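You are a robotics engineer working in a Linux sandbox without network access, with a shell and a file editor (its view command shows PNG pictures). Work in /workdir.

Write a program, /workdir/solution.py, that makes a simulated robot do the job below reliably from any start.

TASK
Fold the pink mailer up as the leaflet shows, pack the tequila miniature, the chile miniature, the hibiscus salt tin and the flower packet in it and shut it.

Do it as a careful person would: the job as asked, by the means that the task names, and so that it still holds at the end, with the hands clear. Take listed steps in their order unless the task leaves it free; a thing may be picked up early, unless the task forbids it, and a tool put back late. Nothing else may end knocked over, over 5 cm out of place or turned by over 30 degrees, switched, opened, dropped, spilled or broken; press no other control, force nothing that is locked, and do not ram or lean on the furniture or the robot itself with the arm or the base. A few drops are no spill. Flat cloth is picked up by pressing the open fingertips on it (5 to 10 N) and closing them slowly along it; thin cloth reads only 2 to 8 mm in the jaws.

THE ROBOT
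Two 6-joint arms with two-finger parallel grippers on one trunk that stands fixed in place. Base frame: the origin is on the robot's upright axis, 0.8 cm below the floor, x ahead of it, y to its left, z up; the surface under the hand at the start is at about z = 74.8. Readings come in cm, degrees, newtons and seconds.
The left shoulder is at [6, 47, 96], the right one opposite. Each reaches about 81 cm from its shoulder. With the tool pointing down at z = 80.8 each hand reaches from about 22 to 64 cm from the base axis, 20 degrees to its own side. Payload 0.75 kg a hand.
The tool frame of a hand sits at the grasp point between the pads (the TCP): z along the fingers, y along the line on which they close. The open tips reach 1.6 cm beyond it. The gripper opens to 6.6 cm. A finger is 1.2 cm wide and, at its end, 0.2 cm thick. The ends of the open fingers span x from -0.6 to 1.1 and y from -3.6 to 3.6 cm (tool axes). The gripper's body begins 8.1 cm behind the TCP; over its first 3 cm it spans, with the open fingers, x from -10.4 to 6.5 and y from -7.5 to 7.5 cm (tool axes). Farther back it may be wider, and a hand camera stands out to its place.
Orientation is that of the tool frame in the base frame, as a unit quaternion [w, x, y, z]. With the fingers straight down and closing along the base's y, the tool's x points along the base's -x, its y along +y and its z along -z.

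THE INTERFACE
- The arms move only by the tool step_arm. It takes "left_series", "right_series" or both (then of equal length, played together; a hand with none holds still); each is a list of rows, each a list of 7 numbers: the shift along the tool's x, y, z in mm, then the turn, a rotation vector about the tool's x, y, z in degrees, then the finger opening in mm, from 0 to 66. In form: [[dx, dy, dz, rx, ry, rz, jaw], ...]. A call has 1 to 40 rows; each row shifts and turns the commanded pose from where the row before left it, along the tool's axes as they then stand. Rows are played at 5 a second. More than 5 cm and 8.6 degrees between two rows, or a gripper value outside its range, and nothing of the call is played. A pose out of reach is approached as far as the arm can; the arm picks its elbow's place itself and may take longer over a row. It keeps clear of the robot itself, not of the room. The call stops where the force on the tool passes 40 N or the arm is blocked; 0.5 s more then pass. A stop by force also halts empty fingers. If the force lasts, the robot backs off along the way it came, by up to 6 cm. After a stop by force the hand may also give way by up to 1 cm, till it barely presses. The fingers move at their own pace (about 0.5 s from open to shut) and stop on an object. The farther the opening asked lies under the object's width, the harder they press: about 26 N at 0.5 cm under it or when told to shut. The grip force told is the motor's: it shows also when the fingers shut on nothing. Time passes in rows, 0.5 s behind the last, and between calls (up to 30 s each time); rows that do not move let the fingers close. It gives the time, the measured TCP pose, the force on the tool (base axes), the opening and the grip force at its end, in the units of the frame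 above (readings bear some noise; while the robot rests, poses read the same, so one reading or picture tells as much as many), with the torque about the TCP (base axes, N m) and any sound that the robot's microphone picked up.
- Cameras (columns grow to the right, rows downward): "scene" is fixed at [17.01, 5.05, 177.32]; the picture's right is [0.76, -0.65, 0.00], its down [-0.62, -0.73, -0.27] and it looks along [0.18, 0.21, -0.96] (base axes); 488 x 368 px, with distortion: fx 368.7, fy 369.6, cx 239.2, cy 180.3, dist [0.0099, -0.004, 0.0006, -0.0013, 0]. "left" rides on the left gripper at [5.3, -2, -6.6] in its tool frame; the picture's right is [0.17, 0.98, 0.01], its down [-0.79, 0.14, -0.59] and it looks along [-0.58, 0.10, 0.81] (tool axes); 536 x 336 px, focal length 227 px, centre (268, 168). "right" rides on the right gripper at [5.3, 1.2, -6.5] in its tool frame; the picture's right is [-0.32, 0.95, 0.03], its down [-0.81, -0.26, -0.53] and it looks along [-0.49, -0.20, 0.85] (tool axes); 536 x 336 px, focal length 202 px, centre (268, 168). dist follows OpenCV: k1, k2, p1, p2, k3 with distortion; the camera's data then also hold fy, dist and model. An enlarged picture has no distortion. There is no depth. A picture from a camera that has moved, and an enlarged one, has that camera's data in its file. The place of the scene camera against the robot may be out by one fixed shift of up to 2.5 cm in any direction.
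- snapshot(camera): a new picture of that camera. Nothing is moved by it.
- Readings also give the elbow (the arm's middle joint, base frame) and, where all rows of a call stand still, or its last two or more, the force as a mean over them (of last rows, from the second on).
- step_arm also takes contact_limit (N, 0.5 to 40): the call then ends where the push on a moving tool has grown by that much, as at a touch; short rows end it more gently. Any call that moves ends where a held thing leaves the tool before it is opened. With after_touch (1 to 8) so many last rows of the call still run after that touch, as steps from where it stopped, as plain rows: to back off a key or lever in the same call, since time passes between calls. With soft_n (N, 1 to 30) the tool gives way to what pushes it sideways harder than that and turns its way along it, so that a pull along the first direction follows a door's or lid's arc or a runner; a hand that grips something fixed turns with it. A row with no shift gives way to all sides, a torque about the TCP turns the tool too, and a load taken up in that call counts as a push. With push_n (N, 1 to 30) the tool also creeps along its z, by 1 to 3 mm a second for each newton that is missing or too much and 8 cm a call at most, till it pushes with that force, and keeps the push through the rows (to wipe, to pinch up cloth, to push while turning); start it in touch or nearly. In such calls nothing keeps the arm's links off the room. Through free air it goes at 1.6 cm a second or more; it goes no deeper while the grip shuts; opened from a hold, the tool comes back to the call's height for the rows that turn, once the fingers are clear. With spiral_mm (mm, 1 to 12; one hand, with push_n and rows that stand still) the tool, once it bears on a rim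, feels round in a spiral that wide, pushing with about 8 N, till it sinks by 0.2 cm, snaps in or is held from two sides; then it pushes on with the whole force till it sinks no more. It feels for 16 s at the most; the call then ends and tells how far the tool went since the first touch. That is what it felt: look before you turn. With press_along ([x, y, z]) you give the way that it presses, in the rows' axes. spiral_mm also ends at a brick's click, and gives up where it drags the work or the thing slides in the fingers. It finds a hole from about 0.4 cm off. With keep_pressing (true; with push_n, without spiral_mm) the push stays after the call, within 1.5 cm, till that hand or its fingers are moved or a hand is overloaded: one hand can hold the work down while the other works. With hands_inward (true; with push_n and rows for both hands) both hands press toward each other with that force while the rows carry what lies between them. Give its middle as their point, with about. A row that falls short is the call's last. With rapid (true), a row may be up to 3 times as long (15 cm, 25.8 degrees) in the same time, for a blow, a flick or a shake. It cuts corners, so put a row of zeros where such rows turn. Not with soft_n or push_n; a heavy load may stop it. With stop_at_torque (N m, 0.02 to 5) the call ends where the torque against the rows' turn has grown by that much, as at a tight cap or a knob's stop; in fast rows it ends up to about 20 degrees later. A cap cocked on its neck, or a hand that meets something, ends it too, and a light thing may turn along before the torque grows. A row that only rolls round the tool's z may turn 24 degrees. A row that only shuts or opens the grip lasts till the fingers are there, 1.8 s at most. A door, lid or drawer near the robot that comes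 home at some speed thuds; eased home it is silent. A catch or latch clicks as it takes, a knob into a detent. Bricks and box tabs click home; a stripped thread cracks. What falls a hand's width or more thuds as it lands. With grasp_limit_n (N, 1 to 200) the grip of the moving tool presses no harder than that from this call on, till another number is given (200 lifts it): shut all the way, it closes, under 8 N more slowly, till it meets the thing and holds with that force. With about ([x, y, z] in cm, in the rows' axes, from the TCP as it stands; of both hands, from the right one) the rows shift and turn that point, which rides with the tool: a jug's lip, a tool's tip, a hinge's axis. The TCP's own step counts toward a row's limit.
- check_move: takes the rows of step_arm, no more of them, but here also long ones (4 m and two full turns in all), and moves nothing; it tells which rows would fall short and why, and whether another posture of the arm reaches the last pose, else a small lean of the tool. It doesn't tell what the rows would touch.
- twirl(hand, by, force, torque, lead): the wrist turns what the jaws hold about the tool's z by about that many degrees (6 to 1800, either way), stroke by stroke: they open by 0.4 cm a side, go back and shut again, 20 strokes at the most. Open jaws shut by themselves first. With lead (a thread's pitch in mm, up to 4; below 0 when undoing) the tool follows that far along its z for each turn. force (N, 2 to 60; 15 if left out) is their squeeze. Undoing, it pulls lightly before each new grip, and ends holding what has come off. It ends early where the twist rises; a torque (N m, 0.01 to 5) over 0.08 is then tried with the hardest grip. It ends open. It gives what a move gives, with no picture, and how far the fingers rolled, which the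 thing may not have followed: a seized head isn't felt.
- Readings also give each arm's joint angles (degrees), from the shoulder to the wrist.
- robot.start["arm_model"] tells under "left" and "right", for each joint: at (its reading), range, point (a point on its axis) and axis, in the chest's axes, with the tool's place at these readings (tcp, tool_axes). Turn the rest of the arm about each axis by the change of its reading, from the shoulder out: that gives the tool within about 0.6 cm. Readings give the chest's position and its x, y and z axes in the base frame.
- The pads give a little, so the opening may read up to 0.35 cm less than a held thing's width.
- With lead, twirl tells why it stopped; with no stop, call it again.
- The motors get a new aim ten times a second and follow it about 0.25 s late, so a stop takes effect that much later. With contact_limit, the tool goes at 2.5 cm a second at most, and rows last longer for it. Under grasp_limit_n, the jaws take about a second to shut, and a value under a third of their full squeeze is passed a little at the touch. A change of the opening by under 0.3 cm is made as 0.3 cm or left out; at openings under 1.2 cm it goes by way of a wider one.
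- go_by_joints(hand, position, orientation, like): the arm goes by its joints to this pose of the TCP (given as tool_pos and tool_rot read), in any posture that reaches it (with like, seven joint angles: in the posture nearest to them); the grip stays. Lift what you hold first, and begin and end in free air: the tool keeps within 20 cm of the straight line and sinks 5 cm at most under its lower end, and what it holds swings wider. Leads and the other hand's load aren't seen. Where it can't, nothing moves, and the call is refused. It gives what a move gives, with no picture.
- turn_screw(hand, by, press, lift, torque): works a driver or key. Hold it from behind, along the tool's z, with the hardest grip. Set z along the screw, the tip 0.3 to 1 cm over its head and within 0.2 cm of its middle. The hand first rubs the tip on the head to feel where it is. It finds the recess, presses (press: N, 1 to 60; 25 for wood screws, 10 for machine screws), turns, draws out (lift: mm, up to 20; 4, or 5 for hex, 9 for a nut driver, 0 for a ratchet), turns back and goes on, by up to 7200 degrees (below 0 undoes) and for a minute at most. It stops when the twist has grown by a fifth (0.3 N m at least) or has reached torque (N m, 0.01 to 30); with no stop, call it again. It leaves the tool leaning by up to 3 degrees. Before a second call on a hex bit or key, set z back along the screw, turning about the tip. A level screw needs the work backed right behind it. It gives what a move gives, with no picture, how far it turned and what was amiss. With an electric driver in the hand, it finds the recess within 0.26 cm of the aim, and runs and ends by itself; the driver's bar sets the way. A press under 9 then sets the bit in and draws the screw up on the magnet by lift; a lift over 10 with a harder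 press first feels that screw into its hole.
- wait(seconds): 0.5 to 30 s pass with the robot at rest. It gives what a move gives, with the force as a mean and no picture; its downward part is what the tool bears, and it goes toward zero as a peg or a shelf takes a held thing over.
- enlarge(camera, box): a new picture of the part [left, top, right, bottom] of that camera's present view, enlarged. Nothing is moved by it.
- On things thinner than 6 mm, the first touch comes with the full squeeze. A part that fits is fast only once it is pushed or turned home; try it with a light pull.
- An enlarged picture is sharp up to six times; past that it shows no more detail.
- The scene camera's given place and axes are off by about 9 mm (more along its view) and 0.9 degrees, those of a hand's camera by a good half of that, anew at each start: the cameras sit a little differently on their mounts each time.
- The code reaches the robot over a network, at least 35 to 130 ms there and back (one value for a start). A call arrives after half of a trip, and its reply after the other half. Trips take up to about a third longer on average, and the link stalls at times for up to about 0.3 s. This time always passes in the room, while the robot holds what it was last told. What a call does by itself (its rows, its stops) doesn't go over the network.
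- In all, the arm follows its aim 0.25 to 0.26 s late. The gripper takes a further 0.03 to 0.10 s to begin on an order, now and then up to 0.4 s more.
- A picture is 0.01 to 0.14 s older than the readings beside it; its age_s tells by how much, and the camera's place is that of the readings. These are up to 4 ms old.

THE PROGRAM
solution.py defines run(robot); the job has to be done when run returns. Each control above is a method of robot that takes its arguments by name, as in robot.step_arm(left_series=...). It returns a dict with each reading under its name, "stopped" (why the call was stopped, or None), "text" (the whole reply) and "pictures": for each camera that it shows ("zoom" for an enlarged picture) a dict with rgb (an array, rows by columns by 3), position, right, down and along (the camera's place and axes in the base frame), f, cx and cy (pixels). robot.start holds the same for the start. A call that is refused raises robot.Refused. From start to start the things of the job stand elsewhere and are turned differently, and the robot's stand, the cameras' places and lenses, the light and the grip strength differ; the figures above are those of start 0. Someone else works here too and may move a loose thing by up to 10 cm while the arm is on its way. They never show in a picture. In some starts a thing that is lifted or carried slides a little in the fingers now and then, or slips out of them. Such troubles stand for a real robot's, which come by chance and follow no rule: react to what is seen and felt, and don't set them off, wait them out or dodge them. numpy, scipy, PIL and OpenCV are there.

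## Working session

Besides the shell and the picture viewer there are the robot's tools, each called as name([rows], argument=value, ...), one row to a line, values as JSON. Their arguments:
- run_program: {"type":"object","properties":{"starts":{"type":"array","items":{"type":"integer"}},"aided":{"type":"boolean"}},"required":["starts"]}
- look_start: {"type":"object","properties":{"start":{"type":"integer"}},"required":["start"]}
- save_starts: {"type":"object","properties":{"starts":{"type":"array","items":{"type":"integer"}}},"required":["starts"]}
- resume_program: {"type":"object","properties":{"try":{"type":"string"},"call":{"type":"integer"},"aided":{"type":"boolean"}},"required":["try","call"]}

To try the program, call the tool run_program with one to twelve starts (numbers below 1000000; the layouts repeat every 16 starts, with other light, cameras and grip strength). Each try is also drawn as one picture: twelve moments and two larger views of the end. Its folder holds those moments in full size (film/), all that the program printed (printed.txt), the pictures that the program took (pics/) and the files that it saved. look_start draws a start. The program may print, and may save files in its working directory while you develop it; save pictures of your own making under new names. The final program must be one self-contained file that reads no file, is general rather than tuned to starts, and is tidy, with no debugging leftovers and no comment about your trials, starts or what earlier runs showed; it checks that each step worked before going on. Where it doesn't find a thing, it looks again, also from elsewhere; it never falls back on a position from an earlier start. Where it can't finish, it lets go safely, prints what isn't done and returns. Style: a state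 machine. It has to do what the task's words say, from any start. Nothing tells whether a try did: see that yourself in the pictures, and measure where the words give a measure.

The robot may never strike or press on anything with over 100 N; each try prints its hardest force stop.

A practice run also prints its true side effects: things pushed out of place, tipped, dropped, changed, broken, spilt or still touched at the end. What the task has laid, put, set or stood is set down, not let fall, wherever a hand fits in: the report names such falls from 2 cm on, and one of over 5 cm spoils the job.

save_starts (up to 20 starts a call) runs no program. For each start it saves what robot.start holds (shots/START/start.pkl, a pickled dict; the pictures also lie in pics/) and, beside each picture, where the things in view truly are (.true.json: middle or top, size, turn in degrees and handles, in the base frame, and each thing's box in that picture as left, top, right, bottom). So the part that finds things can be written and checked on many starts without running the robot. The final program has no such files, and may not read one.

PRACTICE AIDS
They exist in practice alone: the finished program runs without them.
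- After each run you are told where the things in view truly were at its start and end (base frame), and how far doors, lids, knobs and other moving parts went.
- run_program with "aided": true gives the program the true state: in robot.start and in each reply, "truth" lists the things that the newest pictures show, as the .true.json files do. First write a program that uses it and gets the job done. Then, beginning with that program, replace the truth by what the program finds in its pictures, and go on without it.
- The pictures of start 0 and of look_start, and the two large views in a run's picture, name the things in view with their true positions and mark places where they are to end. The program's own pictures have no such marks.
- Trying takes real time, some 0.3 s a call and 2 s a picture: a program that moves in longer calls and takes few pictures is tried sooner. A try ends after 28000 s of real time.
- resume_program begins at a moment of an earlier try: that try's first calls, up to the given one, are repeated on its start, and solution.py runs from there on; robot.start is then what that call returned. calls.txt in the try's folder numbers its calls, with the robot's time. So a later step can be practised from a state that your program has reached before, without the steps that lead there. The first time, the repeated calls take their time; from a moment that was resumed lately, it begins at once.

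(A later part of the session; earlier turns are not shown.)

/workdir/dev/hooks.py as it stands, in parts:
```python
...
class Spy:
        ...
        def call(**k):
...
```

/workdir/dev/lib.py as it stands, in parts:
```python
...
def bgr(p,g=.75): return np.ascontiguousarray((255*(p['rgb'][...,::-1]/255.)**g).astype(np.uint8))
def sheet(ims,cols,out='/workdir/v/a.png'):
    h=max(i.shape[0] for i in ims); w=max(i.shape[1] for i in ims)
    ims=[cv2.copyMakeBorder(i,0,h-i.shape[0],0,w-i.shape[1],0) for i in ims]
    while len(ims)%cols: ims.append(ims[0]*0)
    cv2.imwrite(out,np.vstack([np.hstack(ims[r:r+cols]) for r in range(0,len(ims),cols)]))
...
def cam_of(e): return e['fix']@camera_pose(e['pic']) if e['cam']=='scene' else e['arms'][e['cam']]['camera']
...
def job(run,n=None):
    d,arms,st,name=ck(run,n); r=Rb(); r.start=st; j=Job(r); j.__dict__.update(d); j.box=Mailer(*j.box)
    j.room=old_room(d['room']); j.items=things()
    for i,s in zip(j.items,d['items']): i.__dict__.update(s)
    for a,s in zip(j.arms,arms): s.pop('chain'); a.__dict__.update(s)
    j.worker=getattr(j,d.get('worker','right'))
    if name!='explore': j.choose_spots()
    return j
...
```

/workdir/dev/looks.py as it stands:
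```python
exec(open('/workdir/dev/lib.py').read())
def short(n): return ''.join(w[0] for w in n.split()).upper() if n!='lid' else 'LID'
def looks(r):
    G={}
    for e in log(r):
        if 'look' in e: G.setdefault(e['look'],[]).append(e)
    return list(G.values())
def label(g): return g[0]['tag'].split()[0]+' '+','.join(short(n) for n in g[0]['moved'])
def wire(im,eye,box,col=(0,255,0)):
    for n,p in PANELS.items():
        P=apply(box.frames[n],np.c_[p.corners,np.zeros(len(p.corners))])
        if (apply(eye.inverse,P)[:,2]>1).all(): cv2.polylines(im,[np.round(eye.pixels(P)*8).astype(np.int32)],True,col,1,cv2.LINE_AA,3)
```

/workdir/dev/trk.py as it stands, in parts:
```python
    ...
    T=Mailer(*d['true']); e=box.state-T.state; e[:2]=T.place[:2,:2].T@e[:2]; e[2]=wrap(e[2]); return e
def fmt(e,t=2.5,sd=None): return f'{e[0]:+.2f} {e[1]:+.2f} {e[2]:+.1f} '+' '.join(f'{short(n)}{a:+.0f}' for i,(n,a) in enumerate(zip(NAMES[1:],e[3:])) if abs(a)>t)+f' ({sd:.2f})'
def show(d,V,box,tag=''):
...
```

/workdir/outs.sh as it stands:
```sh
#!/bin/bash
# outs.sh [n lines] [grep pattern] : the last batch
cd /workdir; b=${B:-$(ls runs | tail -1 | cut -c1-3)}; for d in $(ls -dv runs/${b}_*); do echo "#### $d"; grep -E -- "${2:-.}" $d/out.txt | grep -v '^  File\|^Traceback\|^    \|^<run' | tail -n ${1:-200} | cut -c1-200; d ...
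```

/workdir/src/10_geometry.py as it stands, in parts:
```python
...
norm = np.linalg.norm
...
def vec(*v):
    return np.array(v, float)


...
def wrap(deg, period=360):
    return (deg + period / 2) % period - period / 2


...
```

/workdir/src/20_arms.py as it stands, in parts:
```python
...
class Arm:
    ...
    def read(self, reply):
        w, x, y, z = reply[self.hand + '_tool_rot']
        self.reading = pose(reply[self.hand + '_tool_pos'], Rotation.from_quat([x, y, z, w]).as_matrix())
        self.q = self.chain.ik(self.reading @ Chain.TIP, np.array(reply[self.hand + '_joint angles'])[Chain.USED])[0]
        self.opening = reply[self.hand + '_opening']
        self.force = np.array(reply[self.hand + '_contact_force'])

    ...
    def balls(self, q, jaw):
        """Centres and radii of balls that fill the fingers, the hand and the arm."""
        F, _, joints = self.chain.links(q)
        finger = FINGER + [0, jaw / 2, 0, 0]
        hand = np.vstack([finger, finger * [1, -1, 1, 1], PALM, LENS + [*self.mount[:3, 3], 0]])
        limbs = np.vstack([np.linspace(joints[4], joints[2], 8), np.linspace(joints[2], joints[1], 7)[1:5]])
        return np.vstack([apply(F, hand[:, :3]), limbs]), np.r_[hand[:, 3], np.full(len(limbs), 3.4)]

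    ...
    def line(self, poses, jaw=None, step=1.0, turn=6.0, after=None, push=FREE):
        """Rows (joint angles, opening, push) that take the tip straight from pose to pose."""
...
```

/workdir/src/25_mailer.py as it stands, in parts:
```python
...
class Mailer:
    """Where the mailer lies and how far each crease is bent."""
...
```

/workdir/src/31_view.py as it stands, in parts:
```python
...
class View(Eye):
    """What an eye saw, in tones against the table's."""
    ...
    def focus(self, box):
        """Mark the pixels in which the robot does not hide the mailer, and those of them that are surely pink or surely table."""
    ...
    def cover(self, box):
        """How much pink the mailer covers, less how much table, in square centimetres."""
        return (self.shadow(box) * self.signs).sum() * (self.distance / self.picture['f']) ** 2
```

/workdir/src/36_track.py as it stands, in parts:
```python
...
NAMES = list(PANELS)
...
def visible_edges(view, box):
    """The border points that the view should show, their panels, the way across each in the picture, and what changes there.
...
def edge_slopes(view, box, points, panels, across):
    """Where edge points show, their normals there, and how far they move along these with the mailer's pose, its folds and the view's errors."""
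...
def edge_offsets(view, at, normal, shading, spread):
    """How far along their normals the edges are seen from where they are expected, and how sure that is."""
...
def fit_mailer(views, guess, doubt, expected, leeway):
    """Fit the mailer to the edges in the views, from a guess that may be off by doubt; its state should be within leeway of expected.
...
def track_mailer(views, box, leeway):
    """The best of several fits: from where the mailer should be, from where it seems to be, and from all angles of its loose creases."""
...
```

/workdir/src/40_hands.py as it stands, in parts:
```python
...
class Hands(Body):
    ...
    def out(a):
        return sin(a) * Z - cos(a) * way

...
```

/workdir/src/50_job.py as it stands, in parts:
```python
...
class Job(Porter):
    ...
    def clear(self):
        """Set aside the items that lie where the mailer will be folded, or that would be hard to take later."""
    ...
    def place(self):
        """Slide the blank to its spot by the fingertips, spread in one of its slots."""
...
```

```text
truly, parts that move: pink mailer right front ear turns from 90 (shut) to 0 (open) degrees: -0 at the start, -16.4 to 148.2 on the way, 89.5 at the end; pink mailer left lid wing turns from 90 (shut) to 0 (open) degrees: 0 at the start, -2.1 to 91.4 on the way, 81.7 at the end; pink mailer right outer wall turns from 90 (shut) to 0 (open) degrees: -0 at the start, -0 to 90.4 on the way, 89.6 at the end; pink mailer right wall top turns from 90 (shut) to 0 (open) degrees: 0 at the start, 0 to 97.1 on the way, 80.9 at the end; pink mailer left back ear turns from 90 (shut) to 0 (open) degrees: 0 at the start, -18.7 to 142.4 on the way, 89.5 at the end; pink mailer right inner wall turns from 90 (shut) to 0 (open) degrees: 0 at the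 start, -0.1 to 102.8 on the way, 98.4 at the end; pink mailer left inner wall turns from 90 (shut) to 0 (open) degrees: 0 at the start, 0 to 109.7 on the way, 92.8 at the end; pink mailer left wall top turns from 90 (shut) to 0 (open) degrees: 0 at the start, -1 to 93.8 on the way, 86.6 at the end
tuck: the left hand has missed the card
tuck: the left hand has missed the card
tuck: the left hand has missed the card
tuck: the left hand has missed the card
Not done: the step "tuck" and those after it.

start 3: the program ran to its end; ended at 1088 s after 642 calls; force stops 1, the hardest at 44 N; side effects: none; picture: runs/076_start3/film.png
truly, at the start (base frame, cm): pink mailer middle [50.9, 17.7, 73.8], turned 103.0 degrees; tequila miniature middle [49.1, -16.7, 74.5], turned -115.0 degrees; pink mailer inside top [50.5, 17.6, 73.9], turned 103.0 degrees; chile miniature middle [52.7, 48.9, 74.5], turned 49.0 degrees; hibiscus salt tin middle [28.5, 49.0, 74.6], turned 166.0 degrees; flower packet middle [29.7, -12.2, 74.5], turned -89.0 degrees; pink mailer right inner wall middle [46.7, 36.8, 73.8], turned to 0.0 degrees (shut 90.0, open 0.0); pink mailer right wall top middle [47.4, 33.6, 73.8], turned to 0.0 degrees (shut 90.0, open 0.0); pink mailer right outer wall middle [48.1, 30.3, 73.8], turned to -0.0 degrees (shut 90.0, open 0.0); pink mailer right back ear middle [39.7, 27.6, 73.8], turned to 0.0 degrees (shut 90.0, open 0.0); pink mailer right front ear middle [56.9, 31.4, 73.8], turned to -0.0 degrees (shut 90.0, open 0.0); pink mailer right lid wing middle [31.1, 24.5, 73.8], turned to 0.0 degrees (shut 90.0, open 0.0); pink mailer left lid wing middle [35.9, 3.1, 73.8], turned to 0.0 degrees (shut 90.0, open 0.0); pink mailer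 tuck flap middle [25.4, 12.0, 73.8], turned to -0.0 degrees (shut 90.0, open 0.0); pink mailer lid middle [33.6, 13.8, 73.8], turned to -0.0 degrees (shut 90.0, open 0.0); pink mailer back wall middle [42.2, 15.7, 73.8], turned to -0.0 degrees (shut 90.0, open 0.0)
truly, at the end (base frame, cm): pink mailer middle [36.1, 7.2, 73.8], turned -89.0 degrees; pink mailer left wall top middle [36.0, 16.7, 79.9], turned to 83.1 degrees (shut 90.0, open 0.0); pink mailer right wall top middle [36.2, -2.3, 79.9], turned to 86.0 degrees (shut 90.0, open 0.0); pink mailer left outer wall middle [36.0, 17.0, 76.9], turned to 89.6 degrees (shut 90.0, open 0.0); pink mailer right front ear middle [32.8, -2.4, 76.8], turned to 89.5 degrees (shut 90.0, open 0.0); pink mailer left inner wall middle [36.0, 16.3, 77.0], turned to 96.2 degrees (shut 90.0, open 0.0); pink mailer right outer wall middle [36.2, -2.7, 76.9], turned to 89.6 degrees (shut 90.0, open 0.0); pink mailer right lid wing middle [36.2, -1.6, 77.4], turned to 89.0 degrees (shut 90.0, open 0.0); pink mailer right inner wall middle [36.2, -2.0, 76.9], turned to 93.3 degrees (shut 90.0, open 0.0); pink mailer lid middle [36.1, 7.2, 79.7], turned to 91.1 degrees (shut 90.0, open 0.0)
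truly, parts that move: pink mailer right inner wall turns from 90 (shut) to 0 (open) degrees: 0 at the start, -3.7 to 109.9 on the way, 93.3 at the end; pink mailer right wall top turns from 90 (shut) to 0 (open) degrees: 0 at the start, 0 to 98.6 on the way, 86 at the end; pink mailer right outer wall turns from 90 (shut) to 0 (open) degrees: -0 at the start, -0 to 91.1 on the way, 89.6 at the end; pink mailer right back ear turns from 90 (shut) to 0 (open) degrees: 0 at the start, -13.7 to 143 on the way, 89.5 at the end; pink mailer right front ear turns from 90 (shut) to 0 (open) degrees: -0 at the start, -13.8 to 152.3 on the way, 89.5 at the end; pink mailer right lid wing turns from 90 (shut) to 0 (open) degrees: 0 at the start, 0 to 89.7 on the way, 89 at the end; pink mailer left lid wing turns from 90 (shut) to 0 (open) degrees: 0 at the start, -2.7 to 90 on the way, 89 at the end; pink mailer tuck flap turns from 90 (shut) to 0 (open) degrees: -0 at the start, -10.9 to 119 on the way, 88.5 at the end
roll_side: the right inner wall does not go down
roll_side: stopped in row 8 (right hand): the force on the tool passed its limit at 44 N (the readings are from after the stop); the commanded pose is now the measured one

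start 5: the program ran to its end; ended at 1000 s after 572 calls; force stops 0; side effects: none; picture: runs/076_start5/film.png
truly, at the start (base frame, cm): pink mailer middle [35.3, 15.9, 74.5], turned -137.0 degrees; tequila miniature middle [23.3, -16.3, 75.3], turned -89.0 degrees; pink mailer inside top [35.6, 15.7, 74.6], turned -137.0 degrees; chile miniature middle [29.8, 41.2, 75.3], turned -125.0 degrees; hibiscus salt tin middle [46.4, 44.7, 75.2], turned -153.0 degrees; flower packet middle [48.7, -14.7, 75.3], turned -135.0 degrees; pink mailer left front ear middle [38.2, 30.6, 74.5], turned to -0.0 degrees (shut 90.0, open 0.0); pink mailer right back ear middle [32.4, 1.3, 74.5], turned to 0.0 degrees (shut 90.0, open 0.0); pink mailer left outer wall middle [44.8, 24.7, 74.5], turned to -0.0 degrees (shut 90.0, open 0.0); pink mailer right wall top middle [23.3, 4.9, 74.5], turned to 0.0 degrees (shut 90.0, open 0.0); pink mailer right outer wall middle [25.8, 7.2, 74.5], turned to -0.0 degrees (shut 90.0, open 0.0); pink mailer left wall top middle [47.3, 27.0, 74.5], turned to 0.0 degrees (shut 90.0, open 0.0); pink mailer right inner wall middle [20.9, 2.7, 74.5], turned to 0.0 degrees (shut 90.0, open 0.0); pink mailer left inner wall middle [49.7, 29.2, 74.5], turned to 0.0 degrees (shut 90.0, open 0.0); pink mailer front wall middle [29.3, 22.5, 74.5], turned to 0.0 degrees (shut 90.0, open 0.0); pink mailer right lid wing middle [39.3, -4.6, 74.5], turned to 0.0 degrees (shut 90.0, open 0.0)
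truly, at the end (base frame, cm): pink mailer middle [36.1, 6.8, 74.5], turned -92.0 degrees; pink mailer right wall top middle [35.7, -2.7, 80.6], turned to 87.8 degrees (shut 90.0, open 0.0); pink mailer left wall top middle [36.5, 16.3, 80.6], turned to 89.3 degrees (shut 90.0, open 0.0); pink mailer right front ear middle [32.4, -2.5, 77.4], turned to 89.5 degrees (shut 90.0, open 0.0); pink mailer left outer wall middle [36.5, 16.7, 77.5], turned to 89.5 degrees (shut 90.0, open 0.0); pink mailer right outer wall middle [35.7, -3.0, 77.5], turned to 89.5 degrees (shut 90.0, open 0.0); pink mailer left lid wing middle [36.5, 15.6, 78.1], turned to 89.0 degrees (shut 90.0, open 0.0); pink mailer right lid wing middle [35.8, -1.9, 78.1], turned to 89.0 degrees (shut 90.0, open 0.0); pink mailer left inner wall middle [36.5, 16.0, 77.6], turned to 90.1 degrees (shut 90.0, open 0.0); pink mailer right inner wall middle [35.8, -2.3, 77.6], turned to 91.6 degrees (shut 90.0, open 0.0); pink mailer lid middle [36.1, 6.8, 80.3], turned to 91.1 degrees (shut 90.0, open 0.0); vodka bottle middle [36.3, -59.8, 93.2], turned -138.0 degrees; pink mailer front wall middle [30.2, 7.1, 77.5], turned to 89.2 degrees (shut 90.0, open 0.0); pink mailer tuck flap middle [30.5, 7.1, 77.4], turned to 88.5 degrees (shut 90.0, open 0.0)
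truly, parts that move: pink mailer left front ear turns from 90 (shut) to 0 (open) degrees: -0 at the start, -18.6 to 157.1 on the way, 89.5 at the end; pink mailer right back ear turns from 90 (shut) to 0 (open) degrees: 0 at the start, -21.6 to 143.7 on the way, 89.5 at the end; pink mailer left outer wall turns from 90 (shut) to 0 (open) degrees: -0 at the start, -0 to 90.4 on the way, 89.5 at the end; pink mailer right wall top turns from 90 (shut) to 0 (open) degrees: 0 at the start, -1.7 to 98.4 on the way, 87.8 at the end; pink mailer right outer wall turns from 90 (shut) to 0 (open) degrees: -0 at the start, -0 to 90.4 on the way, 89.5 at the end; pink mailer left wall top turns from 90 (shut) to 0 (open) degrees: 0 at the start, -0.9 to 97 on the way, 89.3 at the end; pink mailer right inner wall turns from 90 (shut) to 0 (open) degrees: 0 at the start, 0 to 110.6 on the way, 91.6 at the end; pink mailer left inner wall turns from 90 (shut) to 0 (open) degrees: 0 at the start, -0.1 to 109.4 on the way, 90.1 at the end

start 7: the program ran to its end; ended at 1118 s after 689 calls; force stops 0; side effects: none; picture: runs/076_start7/film.png
truly, at the start (base frame, cm): pink mailer middle [33.5, 22.6, 74.2], turned 26.0 degrees; tequila miniature middle [28.2, -13.4, 74.9], turned 95.0 degrees; pink mailer inside top [33.3, 22.9, 74.3], turned 26.0 degrees; chile miniature middle [54.7, -4.3, 74.9], turned -71.0 degrees; hibiscus salt tin middle [42.5, 49.0, 75.0], turned 180.0 degrees; flower packet middle [57.8, 48.2, 74.9], turned 40.0 degrees; pink mailer left front ear middle [26.5, 9.3, 74.2], turned to -0.0 degrees (shut 90.0, open 0.0); pink mailer front wall middle [37.4, 14.6, 74.2], turned to 0.0 degrees (shut 90.0, open 0.0);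 pink mailer left outer wall middle [21.9, 16.8, 74.2], turned to -0.0 degrees (shut 90.0, open 0.0); pink mailer left wall top middle [18.9, 15.3, 74.2], turned to -0.0 degrees (shut 90.0, open 0.0); pink mailer left inner wall middle [15.9, 13.9, 74.2], turned to -0.0 degrees (shut 90.0, open 0.0); pink mailer lid middle [25.6, 38.5, 74.2], turned to -0.0 degrees (shut 90.0, open 0.0); pink mailer left back ear middle [18.7, 25.1, 74.2], turned to 0.0 degrees (shut 90.0, open 0.0); pink mailer right lid wing middle [35.3, 43.4, 74.2], turned to 0.0 degrees (shut 90.0, open 0.0); pink mailer back wall middle [29.5, 30.6, 74.2], turned to -0.0 degrees (shut 90.0, open 0.0); pink mailer tuck flap middle [21.8, 46.0, 74.2], turned to -0.0 degrees (shut 90.0, open 0.0)
truly, at the end (base frame, cm): pink mailer middle [37.4, 6.4, 74.2], turned -95.0 degrees; pink mailer left wall top middle [38.2, 15.9, 80.4], turned to 80.6 degrees (shut 90.0, open 0.0); pink mailer right wall top middle [36.6, -3.1, 80.3], turned to 82.7 degrees (shut 90.0, open 0.0); pink mailer left outer wall middle [38.2, 16.3, 77.3], turned to 89.6 degrees (shut 90.0, open 0.0); pink mailer left inner wall middle [38.1, 15.5, 77.4], turned to 98.7 degrees (shut 90.0, open 0.0); pink mailer right outer wall middle [36.6, -3.4, 77.3], turned to 89.6 degrees (shut 90.0, open 0.0); pink mailer right lid wing middle [36.7, -2.3, 77.8], turned to 89.0 degrees (shut 90.0, open 0.0); pink mailer right inner wall middle [36.6, -2.7, 77.4], turned to 96.6 degrees (shut 90.0, open 0.0); pink mailer lid middle [37.4, 6.4, 80.1], turned to 91.1 degrees (shut 90.0, open 0.0); vodka bottle middle [49.0, -54.6, 92.3], turned -134.0 degrees; pink mailer front wall middle [31.5, 6.9, 77.2], turned to 89.2 degrees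 (shut 90.0, open 0.0)
truly, parts that move: pink mailer left front ear turns from 90 (shut) to 0 (open) degrees: -0 at the start, -14.2 to 150.6 on the way, 89.5 at the end; pink mailer front wall turns from 90 (shut) to 0 (open) degrees: 0 at the start, 0 to 143 on the way, 89.2 at the end; pink mailer left outer wall turns from 90 (shut) to 0 (open) degrees: -0 at the start, -0 to 90.4 on the way, 89.6 at the end; pink mailer left wall top turns from 90 (shut) to 0 (open) degrees: -0 at the start, -0.1 to 99 on the way, 80.6 at the end; pink mailer left inner wall turns from 90 (shut) to 0 (open) degrees: -0 at the start, -0.1 to 109.1 on the way, 98.7 at the end; pink mailer lid turns from 90 (shut) to 0 (open) degrees: -0 at the start, -20 to 91.1 on the way, 91.1 at the end; pink mailer left back ear turns from 90 (shut) to 0 (open) degrees: 0 at the start, -10.9 to 131.9 on the way, 89.5 at the end; pink mailer right lid wing turns from 90 (shut) to 0 (open) degrees: 0 at the start, -0.4 to 90.1 on the way, 89 at the end

start 8: the program ran to its end; ended at 1138 s after 706 calls; force stops 0; side effects: none; picture: runs/076_start8/film.png
truly, at the start (base frame, cm): pink mailer middle [36.3, 20.8, 74.6], turned -95.0 degrees; tequila miniature middle [40.8, 56.2, 75.4], turned -6.0 degrees; pink mailer inside top [36.7, 20.8, 74.7], turned -95.0 degrees; chile miniature middle [40.5, -20.8, 75.4], turned 90.0 degrees; hibiscus salt tin middle [39.1, 45.4, 75.3], turned 4.0 degrees; flower packet middle [24.4, -10.6, 75.3], turned 65.0 degrees; pink mailer left inner wall middle [38.0, 40.4, 74.6], turned to 0.0 degrees (shut 90.0, open 0.0); pink mailer left wall top middle [37.7, 37.1, 74.6], turned to 0.0 degrees (shut 90.0, open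 0.0); pink mailer right inner wall middle [34.6, 1.3, 74.6], turned to 0.0 degrees (shut 90.0, open 0.0); pink mailer right wall top middle [34.8, 4.6, 74.6], turned to 0.0 degrees (shut 90.0, open 0.0); pink mailer left outer wall middle [37.4, 33.7, 74.6], turned to -0.0 degrees (shut 90.0, open 0.0); pink mailer right front ear middle [26.4, 9.5, 74.6], turned to -0.0 degrees (shut 90.0, open 0.0); pink mailer right outer wall middle [35.1, 8.0, 74.6], turned to -0.0 degrees (shut 90.0, open 0.0); pink mailer left back ear middle [46.1, 32.1, 74.6], turned to 0.0 degrees (shut 90.0, open 0.0); pink mailer left front ear middle [28.5, 33.7, 74.6], turned to -0.0 degrees (shut 90.0, open 0.0); pink mailer right back ear middle [44.0, 8.0, 74.6], turned to 0.0 degrees (shut 90.0, open 0.0)
truly, at the end (base frame, cm): pink mailer middle [36.5, 6.8, 74.6], turned -95.0 degrees; pink mailer left wall top middle [37.3, 16.3, 80.7], turned to 85.0 degrees (shut 90.0, open 0.0); pink mailer right wall top middle [35.7, -2.7, 80.7], turned to 86.1 degrees (shut 90.0, open 0.0); pink mailer left outer wall middle [37.3, 16.6, 77.6], turned to 89.6 degrees (shut 90.0, open 0.0); pink mailer right front ear middle [32.4, -2.4, 77.5], turned to 89.5 degrees (shut 90.0, open 0.0); pink mailer right outer wall middle [35.7, -3.0, 77.6], turned to 89.6 degrees (shut 90.0, open 0.0); pink mailer left inner wall middle [37.3, 15.9, 77.7], turned to 94.3 degrees (shut 90.0, open 0.0); pink mailer right lid wing middle [35.8, -1.9, 78.2], turned to 89.0 degrees (shut 90.0, open 0.0); pink mailer right inner wall middle [35.8, -2.3, 77.7], turned to 93.2 degrees (shut 90.0, open 0.0); vodka bottle middle [45.0, -51.9, 92.4], turned -49.0 degrees; pink mailer lid middle [36.5, 6.8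, 80.4], turned to 91.1 degrees (shut 90.0, open 0.0); pink mailer front wall middle [30.6, 7.3, 77.6], turned to 89.2 degrees (shut 90.0, open 0.0); pink mailer tuck flap middle [30.9, 7.3, 77.5], turned to 88.5 degrees (shut 90.0, open 0.0)
truly, parts that move: pink mailer left inner wall turns from 90 (shut) to 0 (open) degrees: 0 at the start, 0 to 109.8 on the way, 94.3 at the end; pink mailer left wall top turns from 90 (shut) to 0 (open) degrees: 0 at the start, 0 to 98.9 on the way, 85 at the end; pink mailer right inner wall turns from 90 (shut) to 0 (open) degrees: 0 at the start, 0 to 109.5 on the way, 93.2 at the end; pink mailer right wall top turns from 90 (shut) to 0 (open) degrees: 0 at the start, -3.5 to 98.5 on the way, 86.1 at the end; pink mailer left outer wall turns from 90 (shut) to 0 (open) degrees: -0 at the start, -0 to 90.4 on the way, 89.6 at the end; pink mailer right front ear turns from 90 (shut) to 0 (open) degrees: -0 at the start, -19.2 to 153.4 on the way, 89.5 at the end; pink mailer right outer wall turns from 90 (shut) to 0 (open) degrees: -0 at the start, -0 to 90.4 on the way, 89.6 at the end; pink mailer left back ear turns from 90 (shut) to 0 (open) degrees: 0 at the start, -19.8 to 146 on the way, 89.5 at the end
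pack: the chile miniature is not where it was
pack: the chile miniature is not where it was
pack: the chile miniature is not where it was

start 13: the program ran to its end; ended at 1160 s after 703 calls; force stops 3, the hardest at 47 N; side effects: none; picture: runs/076_start13/film.png
truly, at the start (base frame, cm): pink mailer middle [48.4, 13.2, 73.4], turned 38.0 degrees; tequila miniature middle [31.2, -11.7, 74.1], turned 154.0 degrees; pink mailer inside top [48.1, 13.5, 73.5], turned 38.0 degrees; chile miniature middle [51.3, 44.8, 74.1], turned -52.0 degrees; hibiscus salt tin middle [51.3, -16.3, 74.1], turned -93.0 degrees; flower packet middle [36.2, 45.8, 74.1], turned 24.0 degrees; pink mailer left inner wall middle [32.9, 1.1, 73.4], turned to 0.0 degrees (shut 90.0, open 0.0); pink mailer left wall top middle [35.5, 3.1, 73.4], turned to 0.0 degrees (shut 90.0, open 0.0); pink mailer left outer wall middle [38.2, 5.2, 73.4], turned to -0.0 degrees (shut 90.0, open 0.0); pink mailer right lid wing middle [46.0, 34.0, 73.4], turned to 0.0 degrees (shut 90.0, open 0.0); pink mailer left front ear middle [44.3, -1.3, 73.4], turned to -0.0 degrees (shut 90.0, open 0.0); pink mailer tuck flap middle [32.2, 33.8, 73.4], turned to -0.0 degrees (shut 90.0, open 0.0); pink mailer lid middle [37.4, 27.1, 73.4], turned to -0.0 degrees (shut 90.0, open 0.0); pink mailer left back ear middle [33.4, 12.6, 73.4], turned to 0.0 degrees (shut 90.0, open 0.0); pink mailer right back ear middle [52.5, 27.6, 73.4], turned to 0.0 degrees (shut 90.0, open 0.0); pink mailer back wall middle [42.8, 20.2, 73.4], turned to -0.0 degrees (shut 90.0, open 0.0)
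truly, at the end (base frame, cm): pink mailer middle [37.1, 6.4, 73.4], turned -94.0 degrees; pink mailer left wall top middle [37.8, 15.9, 79.5], turned to 87.2 degrees (shut 90.0, open 0.0); pink mailer right wall top middle [36.5, -3.1, 79.5], turned to 86.1 degrees (shut 90.0, open 0.0); pink mailer left outer wall middle [37.8, 16.2, 76.4], turned to 89.6 degrees (shut 90.0, open 0.0); pink mailer left lid wing middle [37.8, 15.1, 77.0], turned to 89.0 degrees (shut 90.0, open 0.0); pink mailer right front ear middle [33.2, -2.8, 76.3], turned to 89.5 degrees (shut 90.0, open 0.0); pink mailer left inner wall middle [37.8, 15.5, 76.5], turned to 92.1 degrees (shut 90.0, open 0.0); pink mailer right outer wall middle [36.5, -3.4, 76.4], turned to 89.6 degrees (shut 90.0, open 0.0); pink mailer right lid wing middle [36.6, -2.3, 77.0], turned to 89.0 degrees (shut 90.0, open 0.0); pink mailer right inner wall middle [36.5, -2.7, 76.5], turned to 93.3 degrees (shut 90.0, open 0.0); vodka bottle middle [42.9, -56.2, 91.6], turned -156.0 degrees; pink mailer lid middle [37.2, 6.4, 79.2], turned to 91.1 degrees (shut 90.0, open 0.0)
truly, parts that move: pink mailer left inner wall turns from 90 (shut) to 0 (open) degrees: 0 at the start, 0 to 109.8 on the way, 92.1 at the end; pink mailer left wall top turns from 90 (shut) to 0 (open) degrees: 0 at the start, 0 to 99.4 on the way, 87.2 at the end; pink mailer left outer wall turns from 90 (shut) to 0 (open) degrees: -0 at the start, -0 to 90.4 on the way, 89.6 at the end; pink mailer right lid wing turns from 90 (shut) to 0 (open) degrees: 0 at the start, -0.3 to 89.9 on the way, 89 at the end; pink mailer left front ear turns from 90 (shut) to 0 (open) degrees: -0 at the start, -17.8 to 147.2 on the way, 89.5 at the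 end; pink mailer tuck flap turns from 90 (shut) to 0 (open) degrees: -0 at the start, -12 to 124.4 on the way, 88.5 at the end; pink mailer lid turns from 90 (shut) to 0 (open) degrees: -0 at the start, -21.4 to 91.1 on the way, 91.1 at the end; pink mailer left back ear turns from 90 (shut) to 0 (open) degrees: 0 at the start, -14.1 to 141.7 on the way, 89.5 at the end
place: a pose is out of reach
recovering: a pose is out of reach
front_wall: stopped in row 37 (left hand): the force on the tool passed its limit at 40 N (the readings are from after the stop); the commanded pose is now the measured one
front_wall: stopped in row 1 (right hand): the force on the tool passed its limit at 40 N (the readings are from after the stop); the commanded pose is now the measured one
raise_side: stopped in row 8 (right hand): the force on the tool passed its limit at 47 N (the readings are from after the stop); the commanded pose is now the measured one

start 14: the program ran to its end; ended at 1225 s after 764 calls; force stops 0; side effects: none; picture: runs/076_start14/film.png
truly, at the start (base frame, cm): pink mailer middle [34.9, 19.8, 74.2], turned -85.0 degrees; tequila miniature middle [38.5, -9.8, 74.9], turned -103.0 degrees; pink mailer inside top [35.3, 19.8, 74.3], turned -85.0 degrees; chile miniature middle [27.8, -14.3, 74.9], turned 0.0 degrees; hibiscus salt tin middle [51.9, 41.4, 75.0], turned 97.0 degrees; flower packet middle [33.3, 49.5, 75.0], turned 95.0 degrees; pink mailer right front ear middle [27.1, 7.0, 74.2], turned to -0.0 degrees (shut 90.0, open 0.0); pink mailer right inner wall middle [36.5, 0.3, 74.2], turned to 0.0 degrees (shut 90.0, open 0.0); pink mailer right wall top middle [36.2, 3.6, 74.2], turned to 0.0 degrees (shut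 90.0, open 0.0); pink mailer right outer wall middle [36.0, 7.0, 74.2], turned to -0.0 degrees (shut 90.0, open 0.0); pink mailer right back ear middle [44.7, 8.5, 74.2], turned to 0.0 degrees (shut 90.0, open 0.0); pink mailer front wall middle [26.0, 19.1, 74.2], turned to 0.0 degrees (shut 90.0, open 0.0); pink mailer left inner wall middle [33.3, 39.4, 74.2], turned to 0.0 degrees (shut 90.0, open 0.0); pink mailer left wall top middle [33.6, 36.0, 74.2], turned to 0.0 degrees (shut 90.0, open 0.0); pink mailer left outer wall middle [33.9, 32.7, 74.2], turned to -0.0 degrees (shut 90.0, open 0.0); pink mailer left back ear middle [42.7, 32.6, 74.2], turned to 0.0 degrees (shut 90.0, open 0.0)
truly, at the end (base frame, cm): pink mailer middle [36.1, 7.0, 74.2], turned -96.0 degrees; pink mailer right wall top middle [35.0, -2.5, 80.3], turned to 81.5 degrees (shut 90.0, open 0.0); pink mailer left wall top middle [37.2, 16.4, 80.3], turned to 89.9 degrees (shut 90.0, open 0.0); pink mailer right outer wall middle [35.0, -2.8, 77.3], turned to 89.6 degrees (shut 90.0, open 0.0); pink mailer right lid wing middle [35.1, -1.7, 77.8], turned to 89.0 degrees (shut 90.0, open 0.0); pink mailer right inner wall middle [35.1, -2.1, 77.4], turned to 97.8 degrees (shut 90.0, open 0.0); pink mailer left front ear middle [33.9, 16.8, 77.1], turned to 89.5 degrees (shut 90.0, open 0.0); pink mailer left outer wall middle [37.2, 16.8, 77.3], turned to 89.5 degrees (shut 90.0, open 0.0); pink mailer left inner wall middle [37.1, 16.1, 77.3], turned to 89.4 degrees (shut 90.0, open 0.0); pink mailer lid middle [36.1, 7.0, 80.0], turned to 91.1 degrees (shut 90.0, open 0.0); vodka bottle middle [48.6, -53.7, 93.6], turned -95.0 degrees; pink mailer front wall middle [30.2, 7.6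, 77.2], turned to 89.2 degrees (shut 90.0, open 0.0); pink mailer tuck flap middle [30.5, 7.6, 77.1], turned to 88.4 degrees (shut 90.0, open 0.0)
truly, parts that move: pink mailer right front ear turns from 90 (shut) to 0 (open) degrees: -0 at the start, -18 to 153.5 on the way, 89.5 at the end; pink mailer right inner wall turns from 90 (shut) to 0 (open) degrees: 0 at the start, -1.6 to 110.7 on the way, 97.8 at the end; pink mailer right wall top turns from 90 (shut) to 0 (open) degrees: 0 at the start, 0 to 92.8 on the way, 81.5 at the end; pink mailer right outer wall turns from 90 (shut) to 0 (open) degrees: -0 at the start, -0 to 90.4 on the way, 89.6 at the end; pink mailer right back ear turns from 90 (shut) to 0 (open) degrees: 0 at the start, -16.8 to 142.6 on the way, 89.5 at the end; pink mailer front wall turns from 90 (shut) to 0 (open) degrees: 0 at the start, 0 to 144.3 on the way, 89.2 at the end; pink mailer left inner wall turns from 90 (shut) to 0 (open) degrees: 0 at the start, 0 to 110.7 on the way, 89.4 at the end; pink mailer left wall top turns from 90 (shut) to 0 (open) degrees: 0 at the start, -4.2 to 98.7 on the way, 89.9 at the end
place: the fingertips miss the slot

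start 10: the program ran to its end; ended at 1157 s after 682 calls; force stops 0; side effects: none; picture: runs/076_start10/film.png
truly, at the start (base frame, cm): pink mailer middle [30.3, 8.0, 74.7], turned -76.0 degrees; tequila miniature middle [53.4, 36.9, 75.3], turned 51.0 degrees; pink mailer inside top [30.7, 8.1, 74.8], turned -76.0 degrees; chile miniature middle [51.8, -7.4, 75.3], turned -161.0 degrees; hibiscus salt tin middle [52.5, -20.4, 75.4], turned 7.0 degrees; flower packet middle [41.9, 55.5, 75.4], turned -126.0 degrees; pink mailer right front ear middle [24.7, -5.9, 74.7], turned to -0.0 degrees (shut 90.0, open 0.0); pink mailer right outer wall middle [33.4, -4.5, 74.7], turned to -0.0 degrees (shut 90.0, open 0.0); pink mailer right wall top middle [34.2, -7.8, 74.7], turned to 0.0 degrees (shut 90.0, open 0.0); pink mailer right inner wall middle [35.0, -11.0, 74.7], turned to 0.0 degrees (shut 90.0, open 0.0); pink mailer front wall middle [21.6, 5.9, 74.7], turned to 0.0 degrees (shut 90.0, open 0.0); pink mailer right back ear middle [41.8, -1.6, 74.7], turned to 0.0 degrees (shut 90.0, open 0.0); pink mailer left back ear middle [35.9, 21.9, 74.7], turned to 0.0 degrees (shut 90.0, open 0.0); pink mailer left lid wing middle [45.0, 22.9, 74.7], turned to 0.0 degrees (shut 90.0, open 0.0); pink mailer left inner wall middle [25.6, 27.1, 74.7], turned to 0.0 degrees (shut 90.0, open 0.0); pink mailer left wall top middle [26.4, 23.8, 74.7], turned to 0.0 degrees (shut 90.0, open 0.0)
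truly, at the end (base frame, cm): pink mailer middle [36.9, 6.3, 74.7], turned -94.0 degrees; vodka bottle middle [37.6, -50.7, 92.3], turned -128.0 degrees; pink mailer right wall top middle [36.2, -3.2, 80.8], turned to 79.5 degrees (shut 90.0, open 0.0); pink mailer left wall top middle [37.6, 15.8, 80.8], turned to 80.4 degrees (shut 90.0, open 0.0); pink mailer right front ear middle [32.9, -2.9, 77.6], turned to 89.5 degrees (shut 90.0, open 0.0); pink mailer right outer wall middle [36.2, -3.5, 77.7], turned to 89.6 degrees (shut 90.0, open 0.0); pink mailer left outer wall middle [37.6, 16.2, 77.7], turned to 89.6 degrees (shut 90.0, open 0.0); pink mailer left front ear middle [34.3, 16.1, 77.6], turned to 89.5 degrees (shut 90.0, open 0.0); pink mailer right lid wing middle [36.3, -2.4, 78.3], turned to 89.0 degrees (shut 90.0, open 0.0); pink mailer right inner wall middle [36.2, -2.8, 77.9], turned to 99.7 degrees (shut 90.0, open 0.0); pink mailer left lid wing middle [37.5, 15.0, 78.3], turned to 89.0 degrees (shut 90.0, open 0.0); pink mailer left inner wall middle [37.5, 15.5, 77.9], turned to 98.8 degrees (shut 90.0, open 0.0); pink mailer lid middle [36.9, 6.3, 80.5], turned to 91.1 degrees (shut 90.0, open 0.0); dry vermouth bottle middle [55.6, -54.4, 113.0], turned -114.0 degrees; pink mailer front wall middle [31.0, 6.8, 77.7], turned to 89.1 degrees (shut 90.0, open 0.0); pink mailer tuck flap middle [31.3, 6.7, 77.6], turned to 88.5 degrees (shut 90.0, open 0.0)
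truly, parts that move: pink mailer right front ear turns from 90 (shut) to 0 (open) degrees: -0 at the start, -10.1 to 140.4 on the way, 89.5 at the end; pink mailer right outer wall turns from 90 (shut) to 0 (open) degrees: -0 at the start, -0 to 90.4 on the way, 89.6 at the end; pink mailer right wall top turns from 90 (shut) to 0 (open) degrees: 0 at the start, 0 to 88.9 on the way, 79.5 at the end; pink mailer right inner wall turns from 90 (shut) to 0 (open) degrees: 0 at the start, 0 to 111.1 on the way, 99.7 at the end; pink mailer front wall turns from 90 (shut) to 0 (open) degrees: 0 at the start, 0 to 141.1 on the way, 89.1 at the end; pink mailer right back ear turns from 90 (shut) to 0 (open) degrees: 0 at the start, -11.9 to 137.4 on the way, 89.5 at the end; pink mailer left back ear turns from 90 (shut) to 0 (open) degrees: 0 at the start, -11.9 to 141.6 on the way, 89.5 at the end; pink mailer left lid wing turns from 90 (shut) to 0 (open) degrees: 0 at the start, 0 to 89 on the way, 89 at the end
clear: the chile miniature is not where it was
pack: the hibiscus salt tin is not where it was
pack: the hibiscus salt tin is not where it was
```

```bash
cd /workdir; sed -n '/=== wings/,$p' runs/076_start2/out.txt | cut -c1-170 | head -40; B=076 ./outs.sh 3 "pressed|shut:|lead_in:" | grep -v "^##" | cut -c1-75 | paste - - - 
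```

```text
=== wings at call 565, 963s, cpu 72
  wings [0.19, 0.19]
[572] wings:  | [ 0.3 -0.   0.3] 0.75 | err -0.10 +0.05 -0.3 
[576] wings: LID=60 LLW=91 RLW=90 | [ 0.1  0.5 -0.7] 0.66 | err +0.01 +0.03 -0.3 LID+69
=== tuck at call 576, 979s, cpu 74
[583] tuck:  | [-0.   0.1 -0.6] 0.64 | err -0.00 +0.15 -0.9 LID+12
  pinch 0.0
TROUBLE tuck the left hand has missed the card
[599] recover: LID=28 TF=2 RLW=80 | [ 0.3  0.5 -0.6] 0.71 | err -0.05 +0.07 -0.3 LID-20 LLW+8
[604] recover: LID=27 TF=3 | [-0.4  0.1 -0. ] 0.76 | err -0.41 +0.13 -0.4 LID-20 LLW+8
  wings [0.19, 0.19]
[611] wings:  | [-0.1 -0.1  0.9] 0.64 | err -0.20 +0.12 -0.3 
[615] wings: LID=60 LLW=90 RLW=90 | [-0.1  0.1  0.9] 0.64 | err +0.00 +0.07 -0.8 LID+34
=== tuck at call 615, 1043s, cpu 81
[622] tuck:  | [-0.   0.1 -0.4] 0.64 | err +0.03 +0.12 -1.0 LID+12
  pinch 0.0
TROUBLE tuck the left hand has missed the card
[638] recover: LID=28 TF=1 | [ 0.5  0.7 -1.5] 0.70 | err -0.03 +0.07 -0.5 LID-20 LLW+7 RLW+8
[643] recover: LID=27 TF=3 | [-0.3  0.1  0.1] 0.72 | err -0.34 +0.13 -0.3 LID-21 LLW+7 RLW+8
  wings [0.19, 0.19]
[650] wings:  | [-0.   0.1  0.6] 0.67 | err -0.11 +0.12 -0.5 LID-21
[654] wings: LID=61 LLW=90 RLW=90 | [0.1 0.2 0.1] 0.63 | err -0.01 +0.06 -0.5 LID+13
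=== tuck at call 654, 1106s, cpu 88
[661] tuck:  | [-0.   0.1 -0.7] 0.63 | err +0.02 +0.12 -1.0 LID+13
  pinch 0.0
TROUBLE tuck the left hand has missed the card
[677] recover: LID=28 TF=-1 RLW=79 | [ 0.   0.4 -1.4] 0.71 | err -0.08 +0.08 -0.3 LID-20 LLW+8
[682] recover: LID=28 TF=1 | [-0.3  0.   0.1] 0.75 | err -0.41 +0.14 -0.2 LID-20 LLW+7
  wings [0.19, 0.19]
[689] wings:  | [-0.   0.2  0.6] 0.70 | err -0.16 +0.10 -0.2 LID-20
[693] wings: LID=61 LLW=90 RLW=90 | [-0.1  0.2  0.1] 0.62 | err -0.05 +0.03 -0.4 LID+13
=== tuck at call 693, 1171s, cpu 96
[700] tuck:  | [-0.   0.  -0.5] 0.64 | err -0.02 +0.07 -1.0 LID+13
  pinch 0.0
TROUBLE tuck the left hand has missed the card
[716] recover: LID=28 TF=-0 | [ 0.1  0.3 -1.3] 0.69 | err -0.08 +0.08 -0.4 LID-19 LLW+7 RLW+7
[721] recover: LID=27 TF=1 | [-0.4  0.1  0.1] 0.79 | err -0.46 +0.13 -0.3 LID-20 LLW+7 RLW+7
[623] lead_in: LID=71 TF=104 | [ 0.1 -0.   0.1] 0.73 | err +0.20 +0.01 +0.4	  pressed [ 0.61 -4.39  5.85]	[635] shut: LID=91 | [-0.1  0.  -0. ] 0.78 | err +0.12 +0.06 +0.4 
[624] lead_in: LID=73 TF=103 | [-0.1 -0.1 -0.3] 0.76 | err +0.16 -0.05 -0.0	  pressed [ 0.29 -4.51  5.59]	[636] shut: LID=94 | [ 0.   0.1 -0.1] 0.71 | err +0.14 +0.05 +0.1 
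[629] lead_in: LID=71 TF=100 | [ 0.1  0.  -0.1] 0.74 | err +0.07 -0.11 +0.3	  pressed [ 0.52 -4.72  5.8 ]	[641] shut: LID=91 | [ 0.1 -0.1  0.1] 0.79 | err +0.12 -0.21 +0.3 
[559] lead_in: LID=71 TF=101 | [ 0.  -0.  -0.1] 0.78 | err +0.10 +0.04 +0.0	  pressed [ 0.37 -4.36  5.89]	[571] shut: LID=91 | [0. 0. 0.] 0.80 | err +0.11 +0.08 +0.2 
[676] lead_in: LID=71 TF=102 | [-0.1 -0.  -0.1] 0.74 | err -0.12 -0.03 +0.1	  pressed [ 0.46 -4.43  5.76]	[688] shut: LID=91 | [ 0.1  0.  -0.1] 0.77 | err -0.06 +0.01 -0.0 
[693] lead_in: LID=71 TF=101 | [0. 0. 0.] 0.74 | err +0.03 +0.06 +0.1 	  pressed [ 0.25 -4.2   5.96]	[705] shut: LID=91 | [-0. -0. -0.] 0.77 | err -0.02 +0.06 +0.1 
[669] lead_in: LID=72 TF=101 | [-0.  -0.  -0.1] 0.71 | err -0.04 +0.02 -0.1	  pressed [ 0.41 -4.51  5.71]	[681] shut: LID=86 | [ 0.  0. -0.] 0.71 | err +0.00 +0.03 -0.0 LID-5
[690] lead_in: LID=71 TF=100 | [-0.1 -0.  -0.1] 0.72 | err -0.03 -0.02 +0.2	  pressed [ 0.31 -4.4   5.86]	[702] shut: LID=92 | [ 0.  -0.1  0.2] 0.74 | err -0.02 -0.05 +0.5 
[751] lead_in: LID=65 TF=104 | [-0.1 -0.1  0.1] 0.72 | err -0.03 -0.01 -0.1	  pressed [ 0.45 -4.5   5.8 ]	[763] shut: LID=90 | [ 0.1  0.1 -0.1] 0.74 | err +0.05 +0.06 -0.1 
11:14		
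```

```bash
cd /workdir && cat dev/lib.py | head -40; cat dev/t15.py dev/t16.py
```

```text
import glob,pickle,json,sys,time
exec(''.join(open(f).read() for f in sorted(glob.glob('/workdir/src/*.py'))))
np.set_printoptions(precision=2,suppress=True,linewidth=200)
def start(n): return pickle.load(open(f'/workdir/shots/{n}/start.pkl','rb'))
def truth(n):
    out={}
    for f in glob.glob(f'/workdir/shots/{n}/pics/*.true.json'):
        d=json.load(open(f)); d=d if isinstance(d,list) else d.get('things',d)
        out.update({t['name']:t for t in d})
    return out
def rundir(a):
    a=str(a)
    if a.startswith('last'): return sorted(glob.glob('/workdir/runs/*'))[-1+int(a[4:] or 0)]
    return sorted(glob.glob(f'/workdir/runs/{int(a):03d}_*' if a.isdigit() else f'/workdir/runs/{a}'))[0]
def log(a): return pickle.load(open(rundir(a)+'/log.pkl','rb'))
def bgr(p,g=.75): return np.ascontiguousarray((255*(p['rgb'][...,::-1]/255.)**g).astype(np.uint8))
def sheet(ims,cols,out='/workdir/v/a.png'):
    h=max(i.shape[0] for i in ims); w=max(i.shape[1] for i in ims)
    ims=[cv2.copyMakeBorder(i,0,h-i.shape[0],0,w-i.shape[1],0) for i in ims]
    while len(ims)%cols: ims.append(ims[0]*0)
    cv2.imwrite(out,np.vstack([np.hstack(ims[r:r+cols]) for r in range(0,len(ims),cols)]))
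def ck(a,n=None):
    f=sorted(glob.glob(rundir(a)+'/ck_*.pkl'),key=lambda p:int(p.split('_')[-1][:-4])); return pickle.load(open(f[-1] if n is None else rundir(a)+f'/ck_{n}.pkl','rb'))
def cam_of(e): return e['fix']@camera_pose(e['pic']) if e['cam']=='scene' else e['arms'][e['cam']]['camera']
class Rb: pass
def rig(run):
    d,arms,st,_=ck(run); r=Rb(); r.start=st; j=Job(r)
    for a,s in zip(j.arms,arms): s.pop('chain'); a.__dict__.update(s)
    j.table=d['table']; j.d=d; return j
def view_of(j,e):
    B=[a.balls(e['arms'][a.hand]['q'],e['arms'][a.hand]['opening']) for a in j.arms]
    return View(e['pic'],cam_of(e),np.vstack([b[0] for b in B]),np.concatenate([b[1] for b in B]),j.tone[e['cam']])
def runs_of(*bs): return [os.path.basename(d) for b in bs for d in sorted(glob.glob(f'/workdir/runs/{int(b):03d}_*'))]
import os
def old_room(d):
    i=3 if len(d['low'])==4 else 2
    return Room(d['turn'],d['near'],d['right'],d['left'],(heading(d['axes'][i][:,0]),d['low'][i,0],d['high'][i,0]))
def job(run,n=None):
    d,arms,st,name=ck(run,n); r=Rb(); r.start=st; j=Job(r); j.__dict__.update(d); j.box=Mailer(*j.box)
    j.room=old_room(d['room']); j.items=things()
exec(open('/workdir/dev/looks.py').read())
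r=sys.argv[1]; G=looks(r)
if len(sys.argv)==2:
    print('; '.join(f'{i} {label(g)}' for i,g in enumerate(G)))
else:
    ims=[]
    for i in sys.argv[2:]:
        for e in G[int(i)]:
            im=bgr(e['pic']); cv2.putText(im,f"{i} {label([e])} {e['cam']}",(4,14),0,.45,(0,255,255),1); ims.append(im)
    sheet(ims,3)
exec(open('/workdir/dev/looks.py').read())
import collections
S=collections.OrderedDict(); R=runs_of(75)+['074_start16','074_start21','074_start8','072_start7','071_start14']
for r in R:
    j=job(r); out=[]
    for g in looks(r):
        e=g[0]; d=untwist(inv(e['box'][0])@e['true'][0])
        S.setdefault(label(g),[]).append([norm(d[:2]),abs(d[5])]+[e['true'][1][n]-e['box'][1][n] for n in PANELS])
        B=[a.balls(e['arms'][a.hand]['q'],e['arms'][a.hand]['opening']) for a in j.arms]
        out.append(dict(label=label(g),n=e['tag'].split('#')[1],prior=e['box'],true=e['true'],moved=e['moved'],slack=e['slack'],known=e['known'],opening=[e['arms'][h]['opening'] for h in HANDS],
            views=[(x['pic'],cam_of(x),np.vstack([b[0] for b in B]),np.concatenate([b[1] for b in B]),j.tone[x['cam']]) for x in g]))
    pickle.dump(out,open(f'/workdir/v/looks_{r}.pkl','wb'))
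for k,v in S.items():
    v=np.array(v); print(k,len(v),v[:,:2].max(0).round(1),' '.join(f'{short(n)}{a.min():+.0f}..{a.max():+.0f}' for n,a in zip(PANELS,v[:,2:].T) if abs(a).max()>2.5))
```

```bash
cd /workdir && cat > dev/trk2.py <<'E'
exec(open('/workdir/dev/looks.py').read())
def data(r):
    f=f'/workdir/v/L_{r}.pkl'
    if os.path.exists(f): return pickle.load(open(f,'rb'))
    j=job(r); out=[]
    for g in looks(r):
        e=g[0]; B=[a.balls(e['arms'][a.hand]['q'],e['arms'][a.hand]['opening']) for a in j.arms]; known={n for x in g for n,t in x['truth'].items() if 'now' in t}
        out.append(dict(label=label(g),n=int(g[-1]['tag'].split('#')[1]),prior=e['box'],true=e.get('true',e['fit']),fit=e['fit'],moved=e['moved'],slack=e['slack'],locked=e['locked'],known=known,
            views=[(x['pic'],cam_of(x),np.vstack([b[0] for b in B]),np.concatenate([b[1] for b in B]),j.tone[x['cam']]) for x in g]))
    pickle.dump(out,open(f,'wb')); return out
def views_of(d): return [View(*v) for v in d['views']]
def lee(d): return np.r_[vec(.5,.5,1.5)*d['slack'],[.4 if n in d['locked'] else 8 if n in d['moved'] else 1.5 for n in NAMES[1:]]]
def solve(d,V=None):
    m,share,box=track_mailer(V or views_of(d),Mailer(*d['prior']),lee(d)); return box,share
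def err(d,box):
    T=Mailer(*d['true']); e=box.state-T.state; e[:2]=T.place[:2,:2].T@e[:2]; e[2]=wrap(e[2]); e[3:]*=[n in d['known'] and n not in d['locked'] for n in NAMES[1:]]; return e
def fmt(e,t=2.5,sd=0): return f'{e[0]:+.2f} {e[1]:+.2f} {e[2]:+.1f} '+' '.join(f'{short(n)}{a:+.0f}' for i,(n,a) in enumerate(zip(NAMES[1:],e[3:])) if abs(a)>t)+f' ({sd:.2f})'
def show(V,box,tag=''):
    ims=[]
    for i,v in enumerate(V):
        im=bgr(v.picture); v.focus(box); m=np.zeros_like(v.clear,bool); m[::6,::6]=v.clear[::6,::6]==0; im[m]=(255,128,0)
        points,panels,across,shading=visible_edges(v,box)
        if len(points):
            at,normal,_,by=edge_slopes(v,box,points,panels,across); miss,trust=edge_offsets(v,at,normal,shading,2.5*np.hypot(1,.05*norm(by[:,:3],axis=1)))
            for a,n,m,t,sh in zip(at,normal,miss,trust,shading):
                cv2.line(im,tuple(np.round(a*8).astype(int)),tuple(np.round((a+n*m*(t>.4))*8).astype(int)),(0,0,255) if t<.4 else (0,255,255) if sh else (255,255,0),2,cv2.LINE_8,3)
        cv2.putText(im,tag*(i==0),(4,14),0,.45,(0,255,255),1); ims.append(im)
    return ims
def at_call(r,n): return min(data(r),key=lambda d:abs(d['n']-n))
E
cat > dev/t21.py <<'E'
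# t21.py run:call[:t|f|n] … overlays (true, logged fit, new fit)
exec(open('/workdir/dev/trk2.py').read())
ims=[]
for a in sys.argv[1:]:
    r,n,*k=a.split(':'); d=at_call(r,int(n)); V=views_of(d)
    for c in (k[0] if k else 'n'):
        box=solve(d,V)[0] if c=='n' else Mailer(*d['true' if c=='t' else 'fit']); ims+=show(V,box,f"{d['label']} {c} "+fmt(err(d,box)))
        print(a,c,fmt(err(d,box)),[round(float(x),2) for x in fit_mailer(V,box,np.minimum(lee(d),.5),Mailer(*d['prior']).state,lee(d))[:2]],[round(float(v.cover(box))) for v in V])
sheet(ims,3)
E
export OMP_NUM_THREADS=1; python3 dev/t21.py 076_start2:583:tf 076_start2:604:f
```

```text
076_start2:583:tf t +0.00 +0.00 +0.0  (0.00) [416.13, 0.59] [148, 474, 295]
076_start2:583:tf f -0.00 +0.15 -0.9 LID+12 (0.00) [362.28, 0.64] [147, 303, 298]
076_start2:604:f f -0.41 +0.13 -0.4 LLW+8 RLW-3 (0.00) [248.85, 0.76] [290, 53, 0]
```

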